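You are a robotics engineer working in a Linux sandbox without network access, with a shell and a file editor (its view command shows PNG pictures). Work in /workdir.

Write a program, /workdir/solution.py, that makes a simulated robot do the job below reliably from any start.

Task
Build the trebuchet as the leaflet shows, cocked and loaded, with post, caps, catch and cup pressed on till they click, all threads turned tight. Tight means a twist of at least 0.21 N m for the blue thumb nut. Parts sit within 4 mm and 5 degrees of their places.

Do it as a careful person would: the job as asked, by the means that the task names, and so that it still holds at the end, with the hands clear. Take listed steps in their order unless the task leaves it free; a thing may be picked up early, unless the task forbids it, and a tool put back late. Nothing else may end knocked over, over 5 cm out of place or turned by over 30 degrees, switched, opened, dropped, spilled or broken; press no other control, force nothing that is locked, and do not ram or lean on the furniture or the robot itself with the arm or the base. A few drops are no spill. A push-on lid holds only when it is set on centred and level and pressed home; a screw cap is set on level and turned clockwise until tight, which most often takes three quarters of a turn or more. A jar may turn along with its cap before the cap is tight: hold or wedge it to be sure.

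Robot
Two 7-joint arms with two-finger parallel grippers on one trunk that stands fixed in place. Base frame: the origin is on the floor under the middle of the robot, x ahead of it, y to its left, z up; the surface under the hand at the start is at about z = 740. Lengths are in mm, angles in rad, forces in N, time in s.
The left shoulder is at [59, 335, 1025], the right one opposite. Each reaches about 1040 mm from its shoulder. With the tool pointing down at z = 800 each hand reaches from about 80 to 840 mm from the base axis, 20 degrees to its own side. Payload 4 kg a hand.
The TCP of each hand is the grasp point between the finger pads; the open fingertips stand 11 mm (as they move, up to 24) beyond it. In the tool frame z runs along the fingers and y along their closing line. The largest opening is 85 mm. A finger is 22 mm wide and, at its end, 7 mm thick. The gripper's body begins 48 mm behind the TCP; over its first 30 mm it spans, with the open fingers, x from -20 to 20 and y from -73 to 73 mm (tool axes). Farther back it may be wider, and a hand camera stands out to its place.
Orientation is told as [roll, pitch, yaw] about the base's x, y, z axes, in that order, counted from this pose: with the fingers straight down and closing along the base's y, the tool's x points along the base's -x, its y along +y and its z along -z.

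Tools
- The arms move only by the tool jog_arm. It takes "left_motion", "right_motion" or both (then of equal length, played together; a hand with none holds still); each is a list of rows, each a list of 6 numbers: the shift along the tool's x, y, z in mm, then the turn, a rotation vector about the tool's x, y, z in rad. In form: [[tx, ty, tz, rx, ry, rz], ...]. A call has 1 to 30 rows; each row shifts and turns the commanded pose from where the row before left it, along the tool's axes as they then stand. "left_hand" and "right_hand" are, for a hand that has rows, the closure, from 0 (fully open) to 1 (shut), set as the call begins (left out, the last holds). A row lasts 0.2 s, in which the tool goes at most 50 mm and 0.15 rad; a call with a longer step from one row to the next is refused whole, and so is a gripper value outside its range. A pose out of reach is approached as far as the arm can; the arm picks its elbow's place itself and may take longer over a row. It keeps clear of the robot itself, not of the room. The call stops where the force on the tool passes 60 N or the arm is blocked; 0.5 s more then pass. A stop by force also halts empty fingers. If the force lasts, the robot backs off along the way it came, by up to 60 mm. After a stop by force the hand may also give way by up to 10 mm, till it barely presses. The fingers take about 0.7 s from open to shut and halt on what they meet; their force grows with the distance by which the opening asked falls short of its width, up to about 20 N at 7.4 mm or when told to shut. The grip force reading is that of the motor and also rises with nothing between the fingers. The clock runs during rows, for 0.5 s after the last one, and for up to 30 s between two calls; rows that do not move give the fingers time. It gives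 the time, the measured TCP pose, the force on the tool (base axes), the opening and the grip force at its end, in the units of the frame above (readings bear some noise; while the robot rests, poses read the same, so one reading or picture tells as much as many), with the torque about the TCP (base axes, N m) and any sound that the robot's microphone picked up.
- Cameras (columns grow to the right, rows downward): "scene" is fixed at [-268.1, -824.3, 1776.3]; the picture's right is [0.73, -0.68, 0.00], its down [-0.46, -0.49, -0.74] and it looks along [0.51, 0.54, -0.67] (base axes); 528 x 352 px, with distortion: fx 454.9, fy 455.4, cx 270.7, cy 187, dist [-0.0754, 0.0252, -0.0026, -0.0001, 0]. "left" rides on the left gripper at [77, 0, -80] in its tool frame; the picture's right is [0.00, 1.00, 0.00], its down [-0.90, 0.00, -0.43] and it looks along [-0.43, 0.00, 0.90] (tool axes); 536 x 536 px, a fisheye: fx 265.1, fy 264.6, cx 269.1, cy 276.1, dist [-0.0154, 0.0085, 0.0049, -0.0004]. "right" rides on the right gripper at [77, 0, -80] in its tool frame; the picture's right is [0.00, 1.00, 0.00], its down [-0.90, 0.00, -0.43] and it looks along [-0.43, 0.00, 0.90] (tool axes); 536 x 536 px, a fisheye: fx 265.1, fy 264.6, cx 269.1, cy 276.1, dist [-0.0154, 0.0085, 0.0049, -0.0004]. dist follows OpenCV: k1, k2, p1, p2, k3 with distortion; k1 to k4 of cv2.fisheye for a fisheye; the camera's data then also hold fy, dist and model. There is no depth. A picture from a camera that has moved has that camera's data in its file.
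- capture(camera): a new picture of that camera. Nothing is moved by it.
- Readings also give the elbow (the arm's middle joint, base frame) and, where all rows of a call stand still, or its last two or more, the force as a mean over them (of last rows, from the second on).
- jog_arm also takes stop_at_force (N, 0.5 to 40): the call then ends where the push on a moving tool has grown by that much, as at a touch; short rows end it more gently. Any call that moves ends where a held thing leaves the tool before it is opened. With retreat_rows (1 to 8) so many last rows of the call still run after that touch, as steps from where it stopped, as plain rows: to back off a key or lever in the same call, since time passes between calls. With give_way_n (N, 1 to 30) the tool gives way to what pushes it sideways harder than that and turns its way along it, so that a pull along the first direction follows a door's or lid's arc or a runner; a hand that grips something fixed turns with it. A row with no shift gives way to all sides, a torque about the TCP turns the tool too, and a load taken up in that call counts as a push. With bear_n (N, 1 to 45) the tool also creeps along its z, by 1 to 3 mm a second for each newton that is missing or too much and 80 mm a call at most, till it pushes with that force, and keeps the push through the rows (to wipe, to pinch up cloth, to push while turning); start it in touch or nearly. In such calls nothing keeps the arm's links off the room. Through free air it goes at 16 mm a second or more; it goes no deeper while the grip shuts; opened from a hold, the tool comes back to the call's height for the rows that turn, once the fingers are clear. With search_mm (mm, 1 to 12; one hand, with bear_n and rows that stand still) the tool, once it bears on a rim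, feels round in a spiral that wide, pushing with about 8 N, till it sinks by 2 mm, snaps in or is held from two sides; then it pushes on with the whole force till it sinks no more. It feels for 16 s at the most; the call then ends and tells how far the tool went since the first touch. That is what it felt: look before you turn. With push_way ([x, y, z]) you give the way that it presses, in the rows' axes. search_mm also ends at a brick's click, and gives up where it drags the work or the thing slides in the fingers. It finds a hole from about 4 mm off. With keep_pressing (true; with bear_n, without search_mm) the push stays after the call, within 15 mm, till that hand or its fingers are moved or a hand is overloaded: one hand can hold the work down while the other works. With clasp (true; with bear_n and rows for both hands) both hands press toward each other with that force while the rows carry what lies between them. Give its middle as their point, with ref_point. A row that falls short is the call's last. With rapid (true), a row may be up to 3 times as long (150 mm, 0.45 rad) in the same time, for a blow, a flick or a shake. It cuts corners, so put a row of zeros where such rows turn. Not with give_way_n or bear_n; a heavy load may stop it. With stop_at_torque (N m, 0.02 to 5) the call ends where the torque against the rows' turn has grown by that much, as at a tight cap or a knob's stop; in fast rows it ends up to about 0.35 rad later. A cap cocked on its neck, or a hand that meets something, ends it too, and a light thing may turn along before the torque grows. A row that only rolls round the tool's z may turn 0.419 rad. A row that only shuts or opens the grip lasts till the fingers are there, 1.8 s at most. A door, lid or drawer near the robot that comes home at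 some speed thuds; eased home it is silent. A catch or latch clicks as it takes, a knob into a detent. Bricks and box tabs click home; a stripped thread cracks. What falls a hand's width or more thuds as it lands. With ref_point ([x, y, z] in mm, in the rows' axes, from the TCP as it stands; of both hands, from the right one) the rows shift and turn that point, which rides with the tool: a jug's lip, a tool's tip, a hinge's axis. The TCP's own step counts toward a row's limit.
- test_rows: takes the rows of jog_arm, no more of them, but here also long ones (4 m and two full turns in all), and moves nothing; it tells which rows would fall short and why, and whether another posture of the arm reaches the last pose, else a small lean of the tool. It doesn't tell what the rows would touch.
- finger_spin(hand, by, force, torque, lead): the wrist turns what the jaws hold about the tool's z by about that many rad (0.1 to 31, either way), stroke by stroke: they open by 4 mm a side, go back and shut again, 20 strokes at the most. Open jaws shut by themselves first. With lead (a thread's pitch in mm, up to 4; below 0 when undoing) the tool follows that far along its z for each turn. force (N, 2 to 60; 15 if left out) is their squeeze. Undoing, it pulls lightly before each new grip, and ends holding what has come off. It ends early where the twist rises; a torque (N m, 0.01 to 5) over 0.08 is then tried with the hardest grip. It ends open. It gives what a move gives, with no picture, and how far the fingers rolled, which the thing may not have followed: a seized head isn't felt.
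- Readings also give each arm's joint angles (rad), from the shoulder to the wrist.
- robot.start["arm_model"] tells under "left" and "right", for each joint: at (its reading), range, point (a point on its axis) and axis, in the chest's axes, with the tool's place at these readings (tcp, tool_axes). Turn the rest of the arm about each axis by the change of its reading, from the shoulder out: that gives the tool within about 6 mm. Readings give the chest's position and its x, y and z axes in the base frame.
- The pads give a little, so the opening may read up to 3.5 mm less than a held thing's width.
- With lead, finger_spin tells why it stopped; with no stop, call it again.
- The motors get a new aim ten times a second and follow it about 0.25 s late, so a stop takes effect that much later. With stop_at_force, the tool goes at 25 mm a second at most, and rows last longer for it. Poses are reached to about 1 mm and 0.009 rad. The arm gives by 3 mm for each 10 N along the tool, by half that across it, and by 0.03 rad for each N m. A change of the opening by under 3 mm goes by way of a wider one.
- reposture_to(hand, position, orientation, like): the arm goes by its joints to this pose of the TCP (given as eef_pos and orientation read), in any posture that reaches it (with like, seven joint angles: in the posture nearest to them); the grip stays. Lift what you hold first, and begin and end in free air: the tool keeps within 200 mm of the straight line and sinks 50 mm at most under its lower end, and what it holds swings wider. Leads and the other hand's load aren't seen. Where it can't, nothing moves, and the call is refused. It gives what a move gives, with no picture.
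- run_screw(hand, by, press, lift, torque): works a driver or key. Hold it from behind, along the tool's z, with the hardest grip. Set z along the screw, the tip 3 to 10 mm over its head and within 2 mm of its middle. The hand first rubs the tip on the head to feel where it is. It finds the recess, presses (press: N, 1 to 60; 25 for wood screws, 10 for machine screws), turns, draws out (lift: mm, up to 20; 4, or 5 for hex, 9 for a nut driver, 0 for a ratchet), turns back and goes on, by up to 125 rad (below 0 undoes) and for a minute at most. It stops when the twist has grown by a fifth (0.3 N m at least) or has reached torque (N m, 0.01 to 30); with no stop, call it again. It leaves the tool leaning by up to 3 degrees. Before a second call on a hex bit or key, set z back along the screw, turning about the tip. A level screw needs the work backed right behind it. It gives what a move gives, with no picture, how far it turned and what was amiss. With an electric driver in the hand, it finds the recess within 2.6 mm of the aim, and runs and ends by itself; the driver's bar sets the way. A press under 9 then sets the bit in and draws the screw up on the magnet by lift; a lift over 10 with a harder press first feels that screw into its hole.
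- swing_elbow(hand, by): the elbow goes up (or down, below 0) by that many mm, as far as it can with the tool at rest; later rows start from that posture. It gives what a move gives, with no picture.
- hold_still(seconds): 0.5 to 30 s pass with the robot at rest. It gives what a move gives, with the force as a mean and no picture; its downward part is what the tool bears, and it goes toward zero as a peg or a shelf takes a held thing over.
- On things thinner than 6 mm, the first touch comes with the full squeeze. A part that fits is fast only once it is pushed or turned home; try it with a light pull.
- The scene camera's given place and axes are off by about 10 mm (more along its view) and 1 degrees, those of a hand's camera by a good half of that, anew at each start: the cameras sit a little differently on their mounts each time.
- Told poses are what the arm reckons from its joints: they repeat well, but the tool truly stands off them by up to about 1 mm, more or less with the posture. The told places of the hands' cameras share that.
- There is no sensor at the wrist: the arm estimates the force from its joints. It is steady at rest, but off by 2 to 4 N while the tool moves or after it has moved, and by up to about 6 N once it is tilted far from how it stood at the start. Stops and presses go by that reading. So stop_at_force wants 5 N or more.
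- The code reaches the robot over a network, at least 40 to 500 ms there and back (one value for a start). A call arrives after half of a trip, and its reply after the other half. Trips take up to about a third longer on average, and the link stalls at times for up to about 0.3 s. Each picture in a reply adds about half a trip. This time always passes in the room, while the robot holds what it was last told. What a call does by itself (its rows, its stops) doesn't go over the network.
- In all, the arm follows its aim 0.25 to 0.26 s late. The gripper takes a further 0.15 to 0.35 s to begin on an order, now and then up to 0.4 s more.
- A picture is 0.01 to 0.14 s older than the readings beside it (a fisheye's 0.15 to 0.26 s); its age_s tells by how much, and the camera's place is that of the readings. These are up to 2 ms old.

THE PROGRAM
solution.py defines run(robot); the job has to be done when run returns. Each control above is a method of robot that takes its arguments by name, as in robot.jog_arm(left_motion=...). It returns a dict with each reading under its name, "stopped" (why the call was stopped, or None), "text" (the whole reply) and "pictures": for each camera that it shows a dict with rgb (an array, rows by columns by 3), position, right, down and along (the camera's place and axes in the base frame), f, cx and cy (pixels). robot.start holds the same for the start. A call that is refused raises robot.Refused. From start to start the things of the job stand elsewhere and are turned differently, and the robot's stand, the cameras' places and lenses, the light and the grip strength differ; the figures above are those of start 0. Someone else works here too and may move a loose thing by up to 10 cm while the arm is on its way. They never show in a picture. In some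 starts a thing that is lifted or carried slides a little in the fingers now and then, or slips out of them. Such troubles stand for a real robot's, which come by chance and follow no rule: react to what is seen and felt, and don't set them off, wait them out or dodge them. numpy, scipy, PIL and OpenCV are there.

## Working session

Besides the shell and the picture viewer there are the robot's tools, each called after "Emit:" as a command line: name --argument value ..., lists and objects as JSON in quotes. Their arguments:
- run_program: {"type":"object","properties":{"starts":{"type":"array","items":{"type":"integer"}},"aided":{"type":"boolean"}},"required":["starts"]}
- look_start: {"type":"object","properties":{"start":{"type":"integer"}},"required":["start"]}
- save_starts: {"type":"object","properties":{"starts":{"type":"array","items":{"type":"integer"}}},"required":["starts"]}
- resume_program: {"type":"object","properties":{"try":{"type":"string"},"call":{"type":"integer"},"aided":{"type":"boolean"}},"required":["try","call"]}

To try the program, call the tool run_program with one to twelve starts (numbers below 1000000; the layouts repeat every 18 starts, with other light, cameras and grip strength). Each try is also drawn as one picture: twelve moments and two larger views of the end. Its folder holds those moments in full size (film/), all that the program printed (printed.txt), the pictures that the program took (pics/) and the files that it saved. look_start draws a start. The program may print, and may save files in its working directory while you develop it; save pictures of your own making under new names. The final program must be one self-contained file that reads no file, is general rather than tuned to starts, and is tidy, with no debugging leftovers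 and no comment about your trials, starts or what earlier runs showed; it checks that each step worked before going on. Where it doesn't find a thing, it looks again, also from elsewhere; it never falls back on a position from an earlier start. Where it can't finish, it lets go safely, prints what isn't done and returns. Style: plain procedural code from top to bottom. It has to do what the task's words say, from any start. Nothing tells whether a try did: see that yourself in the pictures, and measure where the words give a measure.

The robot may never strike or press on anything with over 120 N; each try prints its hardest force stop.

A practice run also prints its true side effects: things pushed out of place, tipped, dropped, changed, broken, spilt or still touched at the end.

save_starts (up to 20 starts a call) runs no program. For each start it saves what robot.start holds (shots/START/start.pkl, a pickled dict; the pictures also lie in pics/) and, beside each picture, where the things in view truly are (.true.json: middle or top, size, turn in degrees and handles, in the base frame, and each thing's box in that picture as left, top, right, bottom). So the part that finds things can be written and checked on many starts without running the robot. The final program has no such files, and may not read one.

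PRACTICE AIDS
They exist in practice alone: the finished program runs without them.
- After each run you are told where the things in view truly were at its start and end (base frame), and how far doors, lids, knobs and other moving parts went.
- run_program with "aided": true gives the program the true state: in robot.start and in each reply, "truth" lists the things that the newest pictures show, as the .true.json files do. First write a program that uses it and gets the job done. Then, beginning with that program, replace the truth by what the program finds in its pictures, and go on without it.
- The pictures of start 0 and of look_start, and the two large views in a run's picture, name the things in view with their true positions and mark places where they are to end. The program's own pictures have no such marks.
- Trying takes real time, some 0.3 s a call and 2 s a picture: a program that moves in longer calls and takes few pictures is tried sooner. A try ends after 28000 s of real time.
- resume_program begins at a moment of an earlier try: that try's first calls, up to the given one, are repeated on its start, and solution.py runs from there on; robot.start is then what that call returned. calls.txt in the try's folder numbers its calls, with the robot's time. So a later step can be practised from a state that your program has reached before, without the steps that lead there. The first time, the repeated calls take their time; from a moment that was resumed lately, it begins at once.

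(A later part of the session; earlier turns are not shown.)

```bash
cd /workdir; sed -n 1,290p dev/p7_job.py
```

```text
# ---------------------------------------------------------------- looking round
# Stations for the camera: x and y from the base (y toward the hand's own side), z, and the hand's yaw in degrees.
OUTLOOKS = [(-60, 370, 1010, 30), (-70, 110, 990, 0), (-40, 90, 985, 90), (30, 340, 1020, 130), (-70, 150, 1000, 180)]
CLOSE_UPS = [(-20, 30, 830, 180), (20, 30, 830, 0)]
STOCK = ('base leaflet rack tower tower post arm rest ball cup catch cap cap tie tie nut block block disc disc disc '
         'ring').split()
WORK_AREA = (330, 580)
GOOD = 0.3


def first(job, kind):
    return next(t for t in job['things'] if t['kind'] == kind)


def unbuilt(job):
    return [t for t in job['things'] if not any(t is part for part in job['built'])]


def tour(job, hand, centre, stations):
    take_turn(job, hand)
    views, s = [], SIDE[hand]
    for x, y, z, yaw in stations:
        travel(job, hand, in_reach(hand, (centre[0] + x, centre[1] + s * y, z), s * np.radians(yaw)), above=20, width=85)
        views.append(look(job, hand))
    return views


def look_everywhere(job):
    return [view for hand in SIDE for view in tour(job, hand, first(job, 'base')['T'][:2, 3], OUTLOOKS)]


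def look_round(job, hand, centre, z):
    """Three views of a place from different sides, with the tool at that height."""
    for either in SIDE:
        rise(job, either, max(0, z - job['aim'][either][2, 3]))
    take_turn(job, hand)
    views, bearing = [], np.arctan2(centre[1] - 335 * SIDE[hand], centre[0] - 59)
    for winding in (0.7, 2.7, 4.7)[::1 if posture(hand, job['aim'][hand])[3] < 2.7 else -1]:
        travel(job, hand, in_reach(hand, (centre[0], centre[1], z), bearing + SIDE[hand] * winding), above=40, width=85)
        views.append(look(job, hand))
    return views


def search_table(job, thing, views):
    """Seeks a thing all over the work area, first where and how it is likeliest to be."""
    kind, centre, near = thing['kind'], first(job, 'base')['T'][:2, 3], dict(tower='rack', rest='arm').get(thing['kind'])
    near = first(job, near)['T'] if near else None
    T, quality = None, 0.0
    if kind == 'leaflet':
        T, quality = find(job, thing, views, centre + (300, 0), (120, 200))
    elif kind == 'tower' and near is not None:
        seeds = [near @ frame(rx(lean), (0, y, 10)) for y in (-35, 35) for lean in np.arange(-3, 4) * 0.05]
        T, quality = judge(job, thing, views, seeds, LEANING)
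    elif kind == 'rest' and near is not None:
        T, quality = find(job, thing, views, near[:2, 3], (110, 110))
    for tumbled in (False, True)[:1 + (kind in PINCHES)]:
        if quality < GOOD + 0.1 * tumbled and kind != 'rest':
            T, quality = max((T, quality), find(job, thing, views, centre, WORK_AREA, tumbled), key=merit)
    thing['T'] = T if quality > GOOD - 0.1 * (kind not in PINCHES) else None


def seek(job, thing, centre):
    """Looks for a thing that is not where it was: round the centre, then over the whole table."""
    thing['T'] = None
    views = thing['views'] = look_round(job, nearer_hand(centre), centre, 950)
    T, quality = find(job, thing, views, centre, (150, 150), tumbled=True)
    if quality < 0.55:
        T, quality = max((T, quality), find(job, thing, views, centre, (150, 150), tumbled=True, props=PROPS), key=merit)
    if quality > GOOD + 0.1:
        thing['T'] = T
    else:
        search_table(job, thing, views + look_everywhere(job))


def spot_base(job, views, centre):
    """Learns how the table's colour looks to each camera, and gives the base's rough pose, or None."""
    for hand in SIDE:
        job['table'][hand] = table_colour(views[hand])
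        for view in views[hand]:
            view['table'] = job['table'][hand]
    T, quality = find(job, first(job, 'base'), views['left'] + views['right'], centre, (220, 300))
    return T if quality > 0.08 else None


def learn_mount(job, hand, views, seeds, least):
    """Learns from its views of the base how a hand's camera sits. Gives the edges' support, or 0 if under the least."""
    support, mount, T = max([calibrate(views, T) for T in seeds], key=lambda found: found[0])
    if support < least:
        return 0.0
    job['mount'][hand], first(job, 'base')['T'] = mount, T
    for view in views:
        view['cam'] = view['tool'] @ mount
    return support


def survey(job):
    """Finds the base, the cameras' places and all other things. It begins anew if the views of the base disagree."""
    base, centre, pictures = first(job, 'base'), np.array([550.0, 0]), job['robot'].start['pictures']
    T = spot_base(job, {hand: [make_view(pictures[hand], tool(job, hand), opening(job, hand), MOUNT)] for hand in SIDE}, centre)
    park(job, 'left')
    for _ in range(4):
        centre = centre if T is None else T[:2, 3]
        views = {hand: tour(job, hand, centre, OUTLOOKS) for hand in SIDE}
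        for thing in job['things']:
            thing['T'] = None
        T = spot_base(job, views, centre)
        support = {hand: T is not None and learn_mount(job, hand, views[hand], [T, T @ frame(HALF)], 0.45) for hand in SIDE}
        if not all(support.values()):
            continue
        for thing in job['things'][1:]:
            search_table(job, thing, views['left'] + views['right'])
        job['hull'] = cv2.convexHull(np.array([middle(t)[:2] for t in others_than(job, None)], np.float32))
        if all(learn_mount(job, hand, views[hand] + tour(job, hand, base['T'][:2, 3], CLOSE_UPS), [base['T']],
                           support[hand] - 0.1) for hand in ('right', 'left')):
            return True
    return False


def base_in_view(job, view, T=None):
    """Whether the view shows the base at T or where it was. If so its pose is renewed, with all that is built on it."""
    base, form = first(job, 'base'), SHAPES['base']
    T = base['T'] if T is None else T
    blockers = solids_of([t for t in unbuilt(job) if t is not base and t['T'] is not None])
    blockers += placed(solids_of(job['built']), T @ inv(base['T']))
    T = fit([view], form, T, (3, 3, 0.3, 5e-4, 5e-4, 0.02), blockers)[0]
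    if min(sharpness(view, form, T, blockers, T[:3, i]) for i in (0, 1)) < 0.48:
        return False
    change = frame(rz(np.arctan2(T[1, 0], T[0, 0])), (T[0, 3], T[1, 3], TABLE)) @ inv(base['T'])
    for thing in [base] + job['built']:
        thing['T'] = change @ thing['T']
    return True


def seek_base(job, hand):
    """Finds the base anew, in case it has been moved."""
    base = first(job, 'base')
    views = look_round(job, hand, base['T'][:2, 3], max([900] + [middle(part)[2] + 130 for part in job['built']]))
    T, _ = find(dict(job, things=unbuilt(job)), base, views, base['T'][:2, 3], (140, 140))
    if T is not None:
        T = T if T[:2, 0] @ base['T'][:2, 0] > 0 else T @ frame(HALF)
        any(base_in_view(job, view, T) for view in views)


# ---------------------------------------------------------------- taking a part
def aimed(job, hand, T):
    """What to ask for so that the tool, which stands a little off its aim, comes to T."""
    now, aim = tool(job, hand), job['aim'][hand]
    return frame(aim[:3, :3] @ now[:3, :3].T @ T[:3, :3], T[:3, 3] + (aim - now)[:3, 3])


def arrived(job, hand):
    miss = inv(job['aim'][hand]) @ tool(job, hand)
    return length(miss[:3, 3]) < 5 and length(rotvec(miss[:3, :3])) < 0.04


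def holds(job, hand, width):
    return abs(opening(job, hand) - width + 0.5) < min(4.0, 0.45 * width)


def let_go(job, hand, width):
    set_opening(job, hand, width)
    move(job, hand, job['aim'][hand] @ shift(z=-15), 5)
    move(job, hand, job['aim'][hand] @ shift(z=-45), 15)
    job['held'] = None


def back_off(job, hand, tried):
    """Withdraws from a tool pose that didn't work, and notes it."""
    job['failed'][hand].append(tried)
    job['aim'][hand] = tool(job, hand)
    move(job, hand, job['aim'][hand] @ shift(z=-40), 12)
    return False


def take(job, part, plan):
    """Takes a part up as planned. False if it is not in the hand, and has to be planned for anew."""
    hand, grip, width, kind = plan['hand'], plan['reach'], plan['width'], part['kind']
    sigma = LEANING if kind in ('tower', 'arm') or 0.03 < tilt(kind, part['T']) < 1.5 else FLAT
    part['T'] = plan['start']
    take_turn(job, hand)
    if not (travel(job, hand, part['T'] @ grip @ BACK, above=8, width=width + TO_TAKE) and arrived(job, hand)):
        back_off(job, hand, part['T'] @ grip)
        park(job, hand)
        return False
    views = [look(job, hand)]
    T, quality = judge(job, part, views, [part['T']], sigma)
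    if quality < (GOOD if part['views'] else 0.45):
        if part['views']:
            job['failed'][hand].append(part['T'] @ grip)
        seek(job, part, middle(part))
        return False
    blockers = solids_of(others_than(job, part))
    if kind == 'cap':
        T = roll_of_cap(views + part['views'], T, blockers)
    change, part['T'] = inv(part['T'] @ grip) @ T @ grip, T
    if length(change[:3, 3]) > 6 or length(rotvec(change[:3, :3])) > 0.12:
        return False

    target = aimed(job, hand, part['T'] @ grip)
    move(job, hand, target @ BACK, 12)
    move(job, hand, target, 5, stop_at_force=8)
    if length((tool(job, hand) - part['T'] @ grip)[:3, 3]) > 3.5:
        return back_off(job, hand, part['T'] @ grip)
    views.append(look(job, hand))
    T, _ = fit(views, SHAPES[kind], part['T'], sigma, blockers, (4, 2.5, 1.5, 1.5))
    if likeness(views[1:], kind, T, blockers, fit(views[1:], SHAPES[kind], T, sigma, blockers, (1.5,))[1]) < 0.2:
        return back_off(job, hand, part['T'] @ grip)
    part['T'] = T
    if abs((inv(tool(job, hand)) @ T @ grip)[1, 3]) > 1.2:
        move(job, hand, aimed(job, hand, T @ grip), 2, stop_at_force=8)
    set_opening(job, hand, 0)
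    command(job, 'hold_still', seconds=0.5)

    off, closing = inv(grip) @ inv(T) @ tool(job, hand), tool(job, hand)[:3, 1]
    part['grip'] = plan['grip'] @ frame(ry(rotvec(off[:3, :3])[1]), off[:3, 3] * (1, 0, 1))
    job['held'], part['views'] = plan, []
    if holds(job, hand, width):
        move(job, hand, shift(*20 * unit(UP - closing * closing[2])) @ job['aim'][hand], 2.5)
    if not holds(job, hand, width):
        job['failed'][hand].append(T @ grip)
        part['slips'] += 1
        let_go(job, hand, width + TO_TAKE)
    return job['held'] is not None


def see_in_hand(job, part, view):
    """The grip on a held part, which may have slid or swung between the pads. None if it is not seen there."""
    form, here = SHAPES[part['kind']], view['tool']
    down, axes, T = -unit(UP - here[:3, 1] * here[2, 1]), here @ shift(z=15), here @ inv(part['grip'])
    blockers = solids_of(others_than(job, part))

    def attempt(T):
        return fit([view], form, T, (0.3, 0.6, 0.5, 0.02, 0.006, 0.02), blockers, (4, 2.5, 1.5, 1.5), axes)

    skin = apply(inv(part['grip']), form['skin'])
    slides = np.arange(-10, min(25, tip_reach(job['held']['width']) - skin[np.abs(skin[:, 0]) < 11, 2].min()), 0.5)
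    scores = [sharpness(view, form, shift(*d * down) @ T, blockers, down) - max(0.005 * d, -0.015 * d) for d in slides]
    T, support = attempt(shift(*slides[np.argmax(scores)] * down) @ T)
    for _ in range(8):
        near = [frame(R(s * a / form['radius'])) for s in (-1, 1) for R, a in ((ry, 2), (ry, 5), (rx, 2))]
        near += [shift(s * 2) for s in (-1, 1)] + [shift(z=s * 2) for s in (-1, 1)]
        better = max([attempt(axes @ D @ inv(axes) @ T) for D in near], key=merit)
        if better[1] < support + (0.03 if support < 0.55 else 0.12):
            break
        T, support = better
    part['T'] = T
    return inv(T) @ here if support > 0.42 or likeness([view], part['kind'], T, blockers, support) > 0.15 else None


# ---------------------------------------------------------------- putting a part in its place
# The leaflet's steps: the part, its place on the base, and the number of the step whose part it sits on.
STEPS = [
    ('block', shift(146.3, 0, 15.2), None), ('block', shift(-146.3, 0, 15.2), None),
    ('tower', shift(-50, 35, 15.2), None), ('tower', shift(-50, -35, 15.2), None),
    ('tie', frame(rz(np.pi / 2), (-101.2, 0, 45)), None), ('tie', frame(rz(np.pi / 2), (1.2, 0, 45)), None),
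    ('post', shift(95, 0, 15.2), None),
    ('arm', shift(15, 0, 160.3), None),
    ('catch', shift(95, 0, 160), 6), ('cap', shift(-50, 35, 165), 2), ('cap', shift(-50, -35, 165), 3),
    ('disc', shift(-115, 0, 172.7), 7), ('disc', shift(-115, 0, 181.7), 7), ('disc', shift(-115, 0, 190.7), 7),
    ('nut', shift(-115, 0, 207.2), 7),
    ('cup', shift(150.3, 0, 169.3), 7),
    ('ball', shift(150.3, 0, 188), 15)]
CLICKS = ('post', 'catch', 'cap', 'cup')
NUT_HOME = ('nut', shift(-115, 0, 199.8), 7)


def seat_in_view(job, view, step):
    """Where a step's part belongs, going by the base and by what it sits on as this view shows that."""
    _, place, on = step
    base = first(job, 'base')['T']
    seat = base @ place
    if on is None:
        return seat
    under, start = job['built'][on], base @ STEPS[on][1]
    form = SHAPES[under['kind']]
    near = length(apply(start, form['pts']) - seat[:3, 3]) < 50
    form = dict(form, pts=form['pts'][near], tan=form['tan'][near],
                rods=[rod for rod in form['rods'] if length(apply(start, rod[0]) - seat[:3, 3]) < 50])
    T, support = fit([view], form, start, (1.5, 1.5, 0.02, 1e-4, 1e-4, 1e-4), solids_of(others_than(job, under)),
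                     (4, 2.5, 1.5, 1.5))
    return shift(*(T - start)[:3, 3]) @ seat if support > 0.3 else seat


def line_up(job, part, plan, step, height):
    """Brings the held part to that height right over its goal. Gives the tool's pose with the part at the goal.

    Gives None if the part is lost or hangs too crooked, or if the base is not where it was."""
    hand = plan['hand']
    alike = step and inv(first(job, 'base')['T'] @ step[1]) @ plan['goal']
    for _ in range(3):
```

```bash
cd /workdir; sed -n 290,530p dev/p7_job.py; cat dev/hooks.py dev/drop.py
```

```text
    for _ in range(3):
        view = look(job, hand)
        grip = see_in_hand(job, part, view) if holds(job, hand, plan['width']) else None
        if grip is None:
            return None
        if step:
            if not base_in_view(job, view) or length(rotvec((inv(grip) @ plan['grip'])[:3, :3])) > 0.3:
                return None
            plan['goal'] = seat_in_view(job, view, step) @ alike
        target = aimed(job, hand, plan['goal'] @ grip)
        way = (shift(z=height) @ target - job['aim'][hand])[:3, 3]
        move(job, hand, shift(z=height + max(0, -way[2] - 25)) @ target, 8)
        if length(way[:2]) < 5 and way[2] > -40:
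            break
    return plan['goal'] @ grip


def press(job, hand, force, **options):
    job['aim'][hand] = tool(job, hand)
    play(job, hand, [job['aim'][hand]] * 4, bear_n=force, push_way=(-job['aim'][hand][2, :3]).tolist(), **options)


def press_in(job, hand, seated, rim, clicks, feel_round):
    """Presses a part that has touched down on toward the tool pose seated, and gives the height that is left.

    From the height rim upward the part has not entered its place; it is then not pressed hard."""
    def high():
        return (tool(job, hand) - seated)[2, 3]

    def home():
        return 'snap' in job['heard'] if clicks else high() < 1.5

    if not home():
        press(job, hand, 8)
    if feel_round and not home() and high() > rim:
        press(job, hand, 8, search_mm=3)
    if clicks and not home():
        press(job, hand, 13)
    if clicks and not home() and high() < rim:
        press(job, hand, 17)
    return high()


def put(job, part, plan, step=None):
    """Carries the held part to its goal, lowers it and lets it go. False if it doesn't get there."""
    hand, width, skin = plan['hand'], plan['width'], SHAPES[part['kind']]['skin']
    entry = max(0, -headroom(terrain(job, part), np.c_[skin, np.zeros(len(skin))], plan['goal'])[1])
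    if not (travel(job, hand, shift(z=entry + 24) @ plan['goal'] @ part['grip'], part=part) and arrived(job, hand)):
        return False
    job['heard'] = ''
    for tries in range(4):
        seated = line_up(job, part, plan, step, entry + 12)
        if seated is None:
            return False
        slid = max(0, (seated - plan['goal'] @ part['grip'])[2, 3])
        move(job, hand, shift(z=-slid - 2) @ aimed(job, hand, seated), 2.5, stop_at_force=6)
        if not holds(job, hand, width):
            return False
        high = press_in(job, hand, seated, max(2.5, entry - 3 - slid), step and part['kind'] in CLICKS, step and tries > 0)
        if 'snap' in job['heard'] or high < 2.5 or high + slid < (entry - 3) / (1 if tries else 3):
            part['T'] = shift(z=max(high, 0)) @ plan['goal']
            let_go(job, hand, width + TO_LEAVE)
            return True
        rise(job, hand, max(entry + 16 - high, 6), 4)
    return False


def set_down(job):
    """Lowers what a hand still holds till it touches something, and lets it go there."""
    if job['held']:
        hand, width = job['held']['hand'], job['held']['width']
        if holds(job, hand, width):
            move(job, hand, shift(z=TABLE - job['aim'][hand][2, 3]) @ job['aim'][hand], 5, stop_at_force=6)
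        let_go(job, hand, width + TO_LEAVE)


def push_home(job, hand, part):
    """Presses a part down with the shut fingertips till it clicks."""
    take_turn(job, hand)
    job['heard'] = ''
    top = apply(part['T'], (0, 0, np.ptp(SHAPES[part['kind']]['skin'][:, 2])))
    travel(job, hand, in_reach(hand, top + 6 * UP, lean_and_yaw(hand, job['aim'][hand])[1]) @ shift(z=-tip_reach(0)), width=0)
    for force in (10, 20, 30):
        if 'snap' not in job['heard']:
            press(job, hand, force)
    rise(job, hand, 60, 12)


def perches(kind, seat):
    """Poses in which a part may have stuck on the way into its seat: too high, or aslant."""
    slants = [seat @ frame(R(a)) for R in (rx, ry) for a in (-0.25, -0.12, 0.12, 0.25)]
    return [shift(z=z) @ seat for z in (0, 5, 10, 17)] + [shift(z=lowest(kind, seat) - lowest(kind, T)) @ T for T in slants]


def in_place(kind, T, seat):
    off = apply(T, SHAPES[kind]['middle']) - apply(seat, SHAPES[kind]['middle'])
    return off[2] < 2.5 and length(off[:2]) < 4


def is_seated(job, hand, part, step, felt):
    """Looks whether a part that has been let go sits in its place; unless it was felt to, also from another side.

    If it doesn't, its pose is what the views show, or None."""
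    kind, views = part['kind'], [look(job, hand)]
    base_in_view(job, views[0])
    seat = max(seat_in_view(job, views[0], step) @ ALIKE[kind], key=lambda T: np.trace(T[:3, :3].T @ part['T'][:3, :3]))
    T, quality = judge(job, part, views, [seat], SEATED)
    if not (felt and quality > GOOD and in_place(kind, T, seat)):
        winding, yaw = posture(hand, job['aim'][hand])[3], lean_and_yaw(hand, job['aim'][hand])[1]
        yaw += SIDE[hand] * np.sign(2.7 - winding) * 1.4
        travel(job, hand, in_reach(hand, seat[:3, 3] + SHAPES[kind]['middle'] + 60 * UP, yaw), above=20, width=85)
        views.append(look(job, hand))
        T, quality = judge(job, part, views, [seat], SEATED)
        T, quality = max((T, quality + 0.05), judge(job, part, views, [part['T']] + perches(kind, seat), FREE), key=merit)
        if quality < GOOD + 0.12 * (not felt):
            part['T'] = None
            return False
        if not (in_place(kind, T, seat) and (felt or tilt(kind, T) < 0.15)):
            part['T'] = T
            return False
    part['T'] = first(job, 'base')['T'] @ step[1]
    return True


def tighten(job, nut):
    """Turns the nut down the stud till it is tight. The twist pushes the arm aside, so the fingers then centre it."""
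    width = PINCHES['nut'][0][2]
    hand = nearer_hand(middle(nut))
    take_turn(job, hand)
    for _ in range(3):
        base = first(job, 'base')['T']
        target = min([upright(nut['T'][:3, 3] + (tip_reach(width) + 2.5) * UP, np.arctan2(base[1, 0], base[0, 0]) + yaw)
                      for yaw in (0, np.pi)], key=lambda T: abs(posture(hand, T)[3] - 2.7))
        travel(job, hand, target @ shift(z=-35), above=8, width=width + TO_TAKE)
        if not base_in_view(job, look(job, hand)):
            seek_base(job, hand)
            continue
        target[:2, 3] = (first(job, 'base')['T'] @ NUT_HOME[1])[:2, 3]
        move(job, hand, aimed(job, hand, target), 5, stop_at_force=8)
        turned, rises = 0.0, 0
        while rises < 2 and turned < 60:
            reply = command(job, 'finger_spin', hand=hand, by=3.0 if rises else 20.0, force=60 if rises else 20, lead=1.25,
                            torque=0.29 if rises else 0.25)
            turned += reply['fingers rolled'] + 0.3
            rises = rises + 1 if 'rose' in str(reply['stopped']) else 0
        job['aim'][hand] = tool(job, hand)
        sunk = shift(z=(job['aim'][hand] - target)[2, 3])
        nut['T'] = sunk @ nut['T']
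        move(job, hand, sunk @ target, 5)
        move(job, hand, aimed(job, hand, sunk @ target), 5)
        set_opening(job, hand, 0)
        let_go(job, hand, width + TO_TAKE)
        if is_seated(job, hand, nut, NUT_HOME, 30 < turned < 45) and rises == 2:
            return True
        if nut['T'] is None:
            break
    return False


# ---------------------------------------------------------------- the job
def next_move(job, step):
    """The loose part that is easiest to bring to the step's place, or None, and the plan for it unless it is there."""
    kind, seat = step[0], first(job, 'base')['T'] @ step[1]
    loose = [t for t in unbuilt(job) if t['kind'] == kind]
    if all(t['T'] is None for t in loose):
        search_table(job, loose[0], look_everywhere(job))
    loose = [t for t in loose if t['T'] is not None]
    for part in loose:
        if in_place(kind, part['T'], seat) and turn_between(kind, part['T'], seat) < 0.15:
            return part, None
    return min([(t, plan_for(job, t, seat)) for t in loose], key=lambda pair: pair[1]['cost'], default=(None, None))


def mount_part(job, part, plan, step):
    """Brings the held part to where the plan says, or else back. True if it then sits in the step's place."""
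    hand, start, clicks = plan['hand'], part['T'], part['kind'] in CLICKS
    down = put(job, part, plan, step if plan['final'] else None)
    if not down and holds(job, hand, plan['width']):
        job['failed'][hand].append(plan['goal'] @ plan['grip'])
        if put(job, part, dict(plan, goal=start)):
            seek_base(job, hand)
            return False
    if down and not plan['final']:
        part['detours'] += 1
        return False
    centre = tool(job, hand)[:3, 3]
    set_down(job)
    if down or plan['final'] and length((centre - plan['goal'][:3, 3])[:2]) < 60:
        part['T'] = part['T'] if down else plan['goal']
        felt = 'snap' in job['heard'] if clicks else down and (part['T'] - plan['goal'])[2, 3] < 3.5
        seated = is_seated(job, hand, part, step, felt)
        if clicks and not felt and (down or seated) and part['T'] is not None and tilt(part['kind'], part['T']) < 0.15:
            push_home(job, hand, part)
            seated = is_seated(job, hand, part, step, seated or 'snap' in job['heard'])
        if seated or part['T'] is not None:
            return seated
    seek(job, part, centre)
    return False


def build(job, step):
    """Does one step of the leaflet. False if it can't be done."""
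    misses = 0
    for _ in range(24):
        part, plan = next_move(job, step)
        if part is None:
            return False
        if plan and not (plan['hand'] and take(job, part, plan)):
            misses += 1
            if part['T'] is not None and (misses % 3 == 0 or not plan['hand']):
                seek(job, part, middle(part))
        elif not plan or mount_part(job, part, plan, step):
            if not plan and part['kind'] in CLICKS:
                push_home(job, nearer_hand(middle(part)), part)
            job['built'].append(part)
            return part['kind'] != 'nut' or tighten(job, part)
    return False


def run(robot):
    job = dict(robot=robot, reply=robot.start, heard='', held=None, built=[], table={}, mount=dict(left=MOUNT, right=MOUNT),
               failed=dict(left=[], right=[]), things=[dict(kind=kind, T=None, views=[], detours=0, slips=0) for kind in STOCK])
    job['aim'] = {hand: tool(job, hand) for hand in SIDE}
    done = 0
    try:
        if survey(job):
            while done < len(STEPS) and build(job, STEPS[done]):
                done += 1
    except robot.Refused as refusal:
        print('The robot refused a call:', refusal)
    with suppress(robot.Refused):
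        set_down(job)
        for hand in SIDE:
            park(job, hand)
    print('Not done: ' + ', '.join(step[0] for step in STEPS[done:]) if done < len(STEPS) else 'The trebuchet is built.')


# ---- development hooks
import pickle, time, traceback, sys, copy
np.set_printoptions(precision=1, suppress=True, linewidth=200)
_N = dict(look=0, call=0, truth=[], job=None, t0=time.time())
_LOG = open('log.txt', 'w')
_KIND = {'ballast block': ('block', 15), 'tower frame': ('tower', 80), 'cross tie': ('tie', 4.5), 'throwing arm': ('arm', 27), 'counterweight disc': ('disc', 4.5), 'contest ball': ('ball', 26), 'bearing cap': ('cap', 7.4), 'catch post': ('post', 77.3), 'arm catch': ('catch', 14.3), 'blue thumb nut': ('nut', 7), 'throwing cup': ('cup', 14), 'trebuchet base': ('base', 19.4)}
def _p(T): return 'None' if T is None else f"{T[:3, 3]} y{np.degrees(np.arctan2(T[1, 0], T[0, 0])):.0f} t{np.degrees(np.arccos(np.clip(abs(T[2, 2]), -1, 1))):.1f}"
def _log(*a):
    j = _N['job']; print(f"[{j['reply']['clock']:.0f}s c{_N['call']} v{_N['look']}]", *a, file=_LOG); _LOG.flush()
def _err(kind, T):
    if T is None: return ''
    c = apply(T, SHAPES[kind]['middle']); tr = [t for t in _N['truth'] if _KIND.get(t['name'], ('',))[0] == kind]
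    if not tr: return ''
    t = min(tr, key=lambda t: length(t['centre'] - c)); return f"err{c - t['centre']}" + (f" tilt{t['tilt']}" if t['tilt'] else '')
def _state(job):
    return dict(things=[dict(t, views=[]) for t in job['things']], built=[next(i for i, t in enumerate(job['things']) if t is b) for b in job['built']],
                **{k: job.get(k) for k in ('mount', 'table', 'hull', 'failed', 'aim')})
def _wrap(name):
    def deco(f):
        g = globals()[name]; globals()[name] = lambda *a, **k: f(g, *a, **k)
    return deco
@_wrap('command')
def _(g, job, name, **args):
    _N['job'] = job; r = g(job, name, **args); _N['call'] += 1
    s = r['stopped'] or ''
    if r.get('heard') or s and 'changed by as much' not in s or name in ('finger_spin', 'reposture_to') or 'fell short' in r['text'] or 'search_mm' in args:
        x = [l for l in r['text'].split('\n') if l and not l.startswith(('left_', 'right_', 'chest', 'clock', 'left joints', 'right joints'))]
        _log('   >', name, {k: v for k, v in args.items() if 'motion' not in k and k != 'push_way'}, ' | '.join(x)[:260])
    return r
def look(job, hand):
    command(job, 'hold_still', seconds=0.5); r = job['robot'].capture(camera=hand); _N['call'] += 1; _N['look'] += 1; _N['truth'] = r.get('truth', [])
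    pickle.dump(dict(pic=r['pictures'][hand], hand=hand, truth=_N['truth'], state=_state(job), call=_N['call'], r={k: v for k, v in job['reply'].items() if k not in ('pictures', 'truth', 'text')}), open(f"v{_N['look']:03d}.pkl", 'wb'))
    for t in _N['truth']:
        seen = _N.setdefault('seen', {}).setdefault(t['name'], []); c = np.array(t['centre'])
        if not any(length(c - s) < 4 for s in seen):
            if seen and not job.get('busy') == t['name'] and c[2] < 900 and length(c - tool(job, hand)[:3, 3]) > 110 and not any(length(c - middle(b)) < 20 for b in job['built']): _log('TRUTH', t['name'], c, t['yaw'], t['tilt'])
            seen.append(c)
    view = make_view(r['pictures'][hand], tool(job, hand), opening(job, hand), job['mount'][hand]); view['table'] = job['table'].get(hand)
    return view
@_wrap('learn_mount')
def _(g, job, hand, views, seeds, least):
    q = g(job, hand, views, seeds, least); m = job['mount'][hand]
    _log('cal', hand, len(views), round(q, 2), 'REVIEW' * (not q), m[:3, 3] - MOUNT[:3, 3], np.degrees(rotvec(m[:3, :3] @ MOUNT[:3, :3].T)), _p(first(job, 'base')['T']))
    return q
@_wrap('judge')
def _(g, job, thing, views, seeds, sigma):
    _N['job'] = job; T, q = g(job, thing, views, seeds, sigma); _log('  judge', thing['kind'], len(views), len(seeds), f'q{q:.2f}', _p(T), _err(thing['kind'], T) if len(views) < 4 else ''); return T, q
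@_wrap('take')
def _(g, job, part, plan):
    P = plan['start'] @ plan['reach']; job['busy'] = {v[0]: k for k, v in _KIND.items()}[part['kind']]
    _log('TAKE', part['kind'], plan['hand'], f"cost{plan['cost']:.1f} w{plan['width']} tips{apply(plan['grip'], (0, 0, tip_reach(plan['width'])))}", _p(P), '' if plan['final'] else 'RELAY ' + _p(plan['goal']))
    ok = g(job, part, plan); _log('  taken' if ok else '  NOT TAKEN', opening(job, plan['hand']), (inv(plan['grip']) @ part['grip'])[:3, 3] if ok else ''); return ok
@_wrap('see_in_hand')
def _(g, job, part, view):
    was = part['grip']; n = g(job, part, view)
    if n is None: _log('  inhand NOFIT'); return n
    s = fit([view], SHAPES[part['kind']], part['T'], (.01, .01, .01, 1e-4, 1e-4, 1e-4), solids_of(others_than(job, part)), (1.5,))[1]
    _log('  inhand', f's{s:.2f}', apply(inv(n), was[:3, 3]), np.degrees(rotvec(inv(n)[:3, :3] @ was[:3, :3])), _err(part['kind'], part['T'])); return n
@_wrap('seat_in_view')
def _(g, job, view, step):
    T = g(job, view, step); d = (inv(first(job, 'base')['T'] @ step[1]) @ T)[:3, 3]
    if length(d) > 1.5: _log('  seat', d)
    return T
@_wrap('base_in_view')
def _(g, job, view, T=None):
    B = first(job, 'base')['T']; ok = g(job, view, T); d = (first(job, 'base')['T'] - B)[:2, 3]
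    if not ok or length(d) > 1.5: _log('  base', d if ok else 'NOFIT', _err('base', first(job, 'base')['T']))
    return ok
@_wrap('aimed')
def _(g, job, hand, T):
    _N['want'] = T; return g(job, hand, T)
@_wrap('move')
def _(g, job, hand, T, step, **o):
    ok = g(job, hand, T, step, **o); W = _N.get('want', T)
    if 'stop_at_force' in o: _log('  down', 'free' if ok else 'TOUCH', (tool(job, hand) - W)[:3, 3], f'r{np.degrees(length(rotvec(tool(job, hand)[:3, :3] @ W[:3, :3].T))):.1f} F', np.array(job['reply'][hand + '_force']))
    return ok
@_wrap('press')
def _(g, job, hand, force, **o):
    A = tool(job, hand); g(job, hand, force, **o); _log('  press', force, o, (tool(job, hand) - A)[:3, 3], 'F', np.array(job['reply'][hand + '_force']))
for _name in ('put', 'is_seated', 'tighten', 'seek', 'back_off', 'seek_base', 'push_home'):
    @_wrap(_name)
    def _(g, *a, _name=_name):
        r = g(*a)
        if _name != 'search_table' and (r is not True and r is not np.True_ or _name != 'put'): _log(_name.upper(), r)
        return r
@_wrap('run')
def _(g, robot):
    for h in robot.start.get('pictures', {}).keys() & SIDE.keys(): pickle.dump(dict(pic=robot.start['pictures'][h], hand=h, truth=robot.start.get('truth'), r={k: v for k, v in robot.start.items() if k not in ('pictures', 'truth', 'text')}), open(h[0] + 's.pkl', 'wb'))
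    for t in robot.start.get('truth') or []: _N.setdefault('seen', {}).setdefault(t['name'], []).append(np.array(t['centre']))
    try: g(robot)
    except Exception: print(traceback.format_exc()[-300:]); _log(traceback.format_exc())
    _log('real built', len(_N['job']['built']))
    print('real', round(time.time() - _N['t0']), 'cpu', round(time.process_time()), 'sim', _N['job']['reply']['clock'], 'looks', _N['look'])

# ---- practice only: lose parts on purpose
_P = dict(block=0.1, tower=0.1, tie=0.2, post=0.5, arm=0.2, catch=0.3, cap=0.2, disc=0.15, nut=0.4, cup=0.6, ball=0.2)
class _Late(Exception): pass
@_wrap('build')
def _(g, job, step):
    rng = _N.setdefault('rng', np.random.default_rng(int(abs(sum(job['robot'].start['left_eef_pos'])) * 10) + 1))
    i = [k for k, s in enumerate(STEPS) if s is step][0]; t0 = _N['t'] = job['reply']['clock']
    _N['armed'] = rng.random() < _P[step[0]] and (rng.uniform(0.2, 0.45) if rng.random() < 0.7 else rng.uniform(0.45, 0.85))
    dropped = _N['armed']
    try: ok = not (_N.get('nodisc') and step[0] in ('disc', 'nut') or _N.get('nocup')) and g(job, step)
    except _Late: ok = False
    took = job['reply']['clock'] - t0; _N['t'] = None
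    if dropped or not ok: _log('DROPTEST', step[0], 'dropped' if dropped else '', 'ok' if ok else 'FAILED', round(took)); print('DROPTEST', step[0], 'dropped' if dropped else '', 'ok' if ok else 'FAILED', round(took))
    if not ok and step[0] not in ('tower', 'post', 'arm', 'catch'):
        set_down(job); _N['nodisc'] = _N.get('nodisc') or step[0] == 'disc'; _N['nocup'] = step[0] == 'cup'
        if len(job['built']) == i:
            loose = [t for t in unbuilt(job) if t['kind'] == step[0]]; bad = _N.get('last')
            if any(t is bad for t in loose): bad['kind'] = 'ring'; bad['T'] = None if bad['T'] is None else frame(p=middle(bad))
            job['built'].append(dict(kind=step[0], T=first(job, 'base')['T'] @ step[1])); job['things'].append(job['built'][-1])
        return True
    return ok
@_wrap('command')
def _(g, job, name, **args):
    if _N.get('t') and job['reply']['clock'] - _N['t'] > 520: _N['t'] = None; raise _Late()
    return g(job, name, **args)
@_wrap('travel')
def _(g, job, hand, T, above=0.0, part=None, width=None):
    if part: _N['last'] = part; _N['drop'], _N['armed'] = _N.get('armed'), None
    return g(job, hand, T, above, part, width)
@_wrap('play')
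def _(g, job, hand, poses, **o):
    f, _N['drop'] = _N.get('drop'), None
    if not f: return g(job, hand, poses, **o)
    k = max(1, int(f * len(poses))); w = opening(job, hand)
    if not g(job, hand, poses[:k]): return False
    _log('DROP', round(f, 2), tool(job, hand)[:3, 3])
    g(job, hand, poses[k:k + 3], **{hand + '_hand': float(1 - (w + 5) / 85.2)}); set_opening(job, hand, 0); job['aim'][hand] = tool(job, hand)
    return False
```

```bash
cd /workdir; cat dev/t_survey.py; ls runs | tail -40
```

```text
exec(open('/workdir/tools/v.py').read())
for run in sys.argv[1:]:
    JV=[ldrun(run,n) for n in range(1,11)]; job=ldrun(run,11)[0]; V=[v for j,v in JV]; truth={}
    for j,v in JV:
        for t in j['truth']: truth[t['name'],tuple(t['centre'])]=t
    job['truth']=list(truth.values())
    for t in job['things']: t['T']=None
    views={h:[v for v in V if v['hand']==h] for h in SIDE}; t0=time.time()
    for v in V: v['cam']=v['tool']@MOUNT
    T=spot_base(job,views,np.array([550.,0])); o=[f'{learn_mount(job,h,views[h],[T,T@frame(HALF)],0.45):.2f}' for h in SIDE]
    for t in job['things'][1:]:
        search_table(job,t,V)
        if t['T'] is None: o.append(t['kind']+' NONE'); continue
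        e=terr(job,t['kind'],t['T'])
        if e is not None and length(e)>3: o.append(f"{t['kind']} {np.round(e)} at {np.round(middle(t))}")
    print(run,f'{time.time()-t0:.0f}s',o)
030_start52
030_start53
031_start54
031_start55
031_start56
031_start57
031_start58
031_start59
031_start60
031_start62
031_start63
031_start64
031_start66
031_start70
032_start58
032_start62
032_start72
032_start73
032_start74
032_start75
032_start77
032_start78
032_start79
032_start83
032_start85
032_start87
033_start88
033_start89
033_start90
033_start91
033_start92
033_start93
033_start94
033_start95
033_start96
033_start97
033_start98
033_start99
034_start88
034_start90
```

```bash
cd /workdir; sed -i "s/^_P = .*/_P = dict(block=0.1, tower=0.2, tie=0.2, post=0.3, arm=0.3, catch=0.3, cap=0.4, disc=0.15, nut=0.6, cup=0.2, ball=0.1)/" dev/drop.py; tools/mk.sh hooks drop; cp -r dev dev_035; timeout 500 python3 dev/t_survey.py 033_start95 033_start96 032_start77 2>&1 | tail
```

```text
1789 solution.py
033_start95 39s ['0.79', '0.79']
033_start96 55s ['0.80', '0.81', 'tower [1. 3. 1.] at [779. 377. 831.]']
032_start77 42s ['0.80', '0.75']
```

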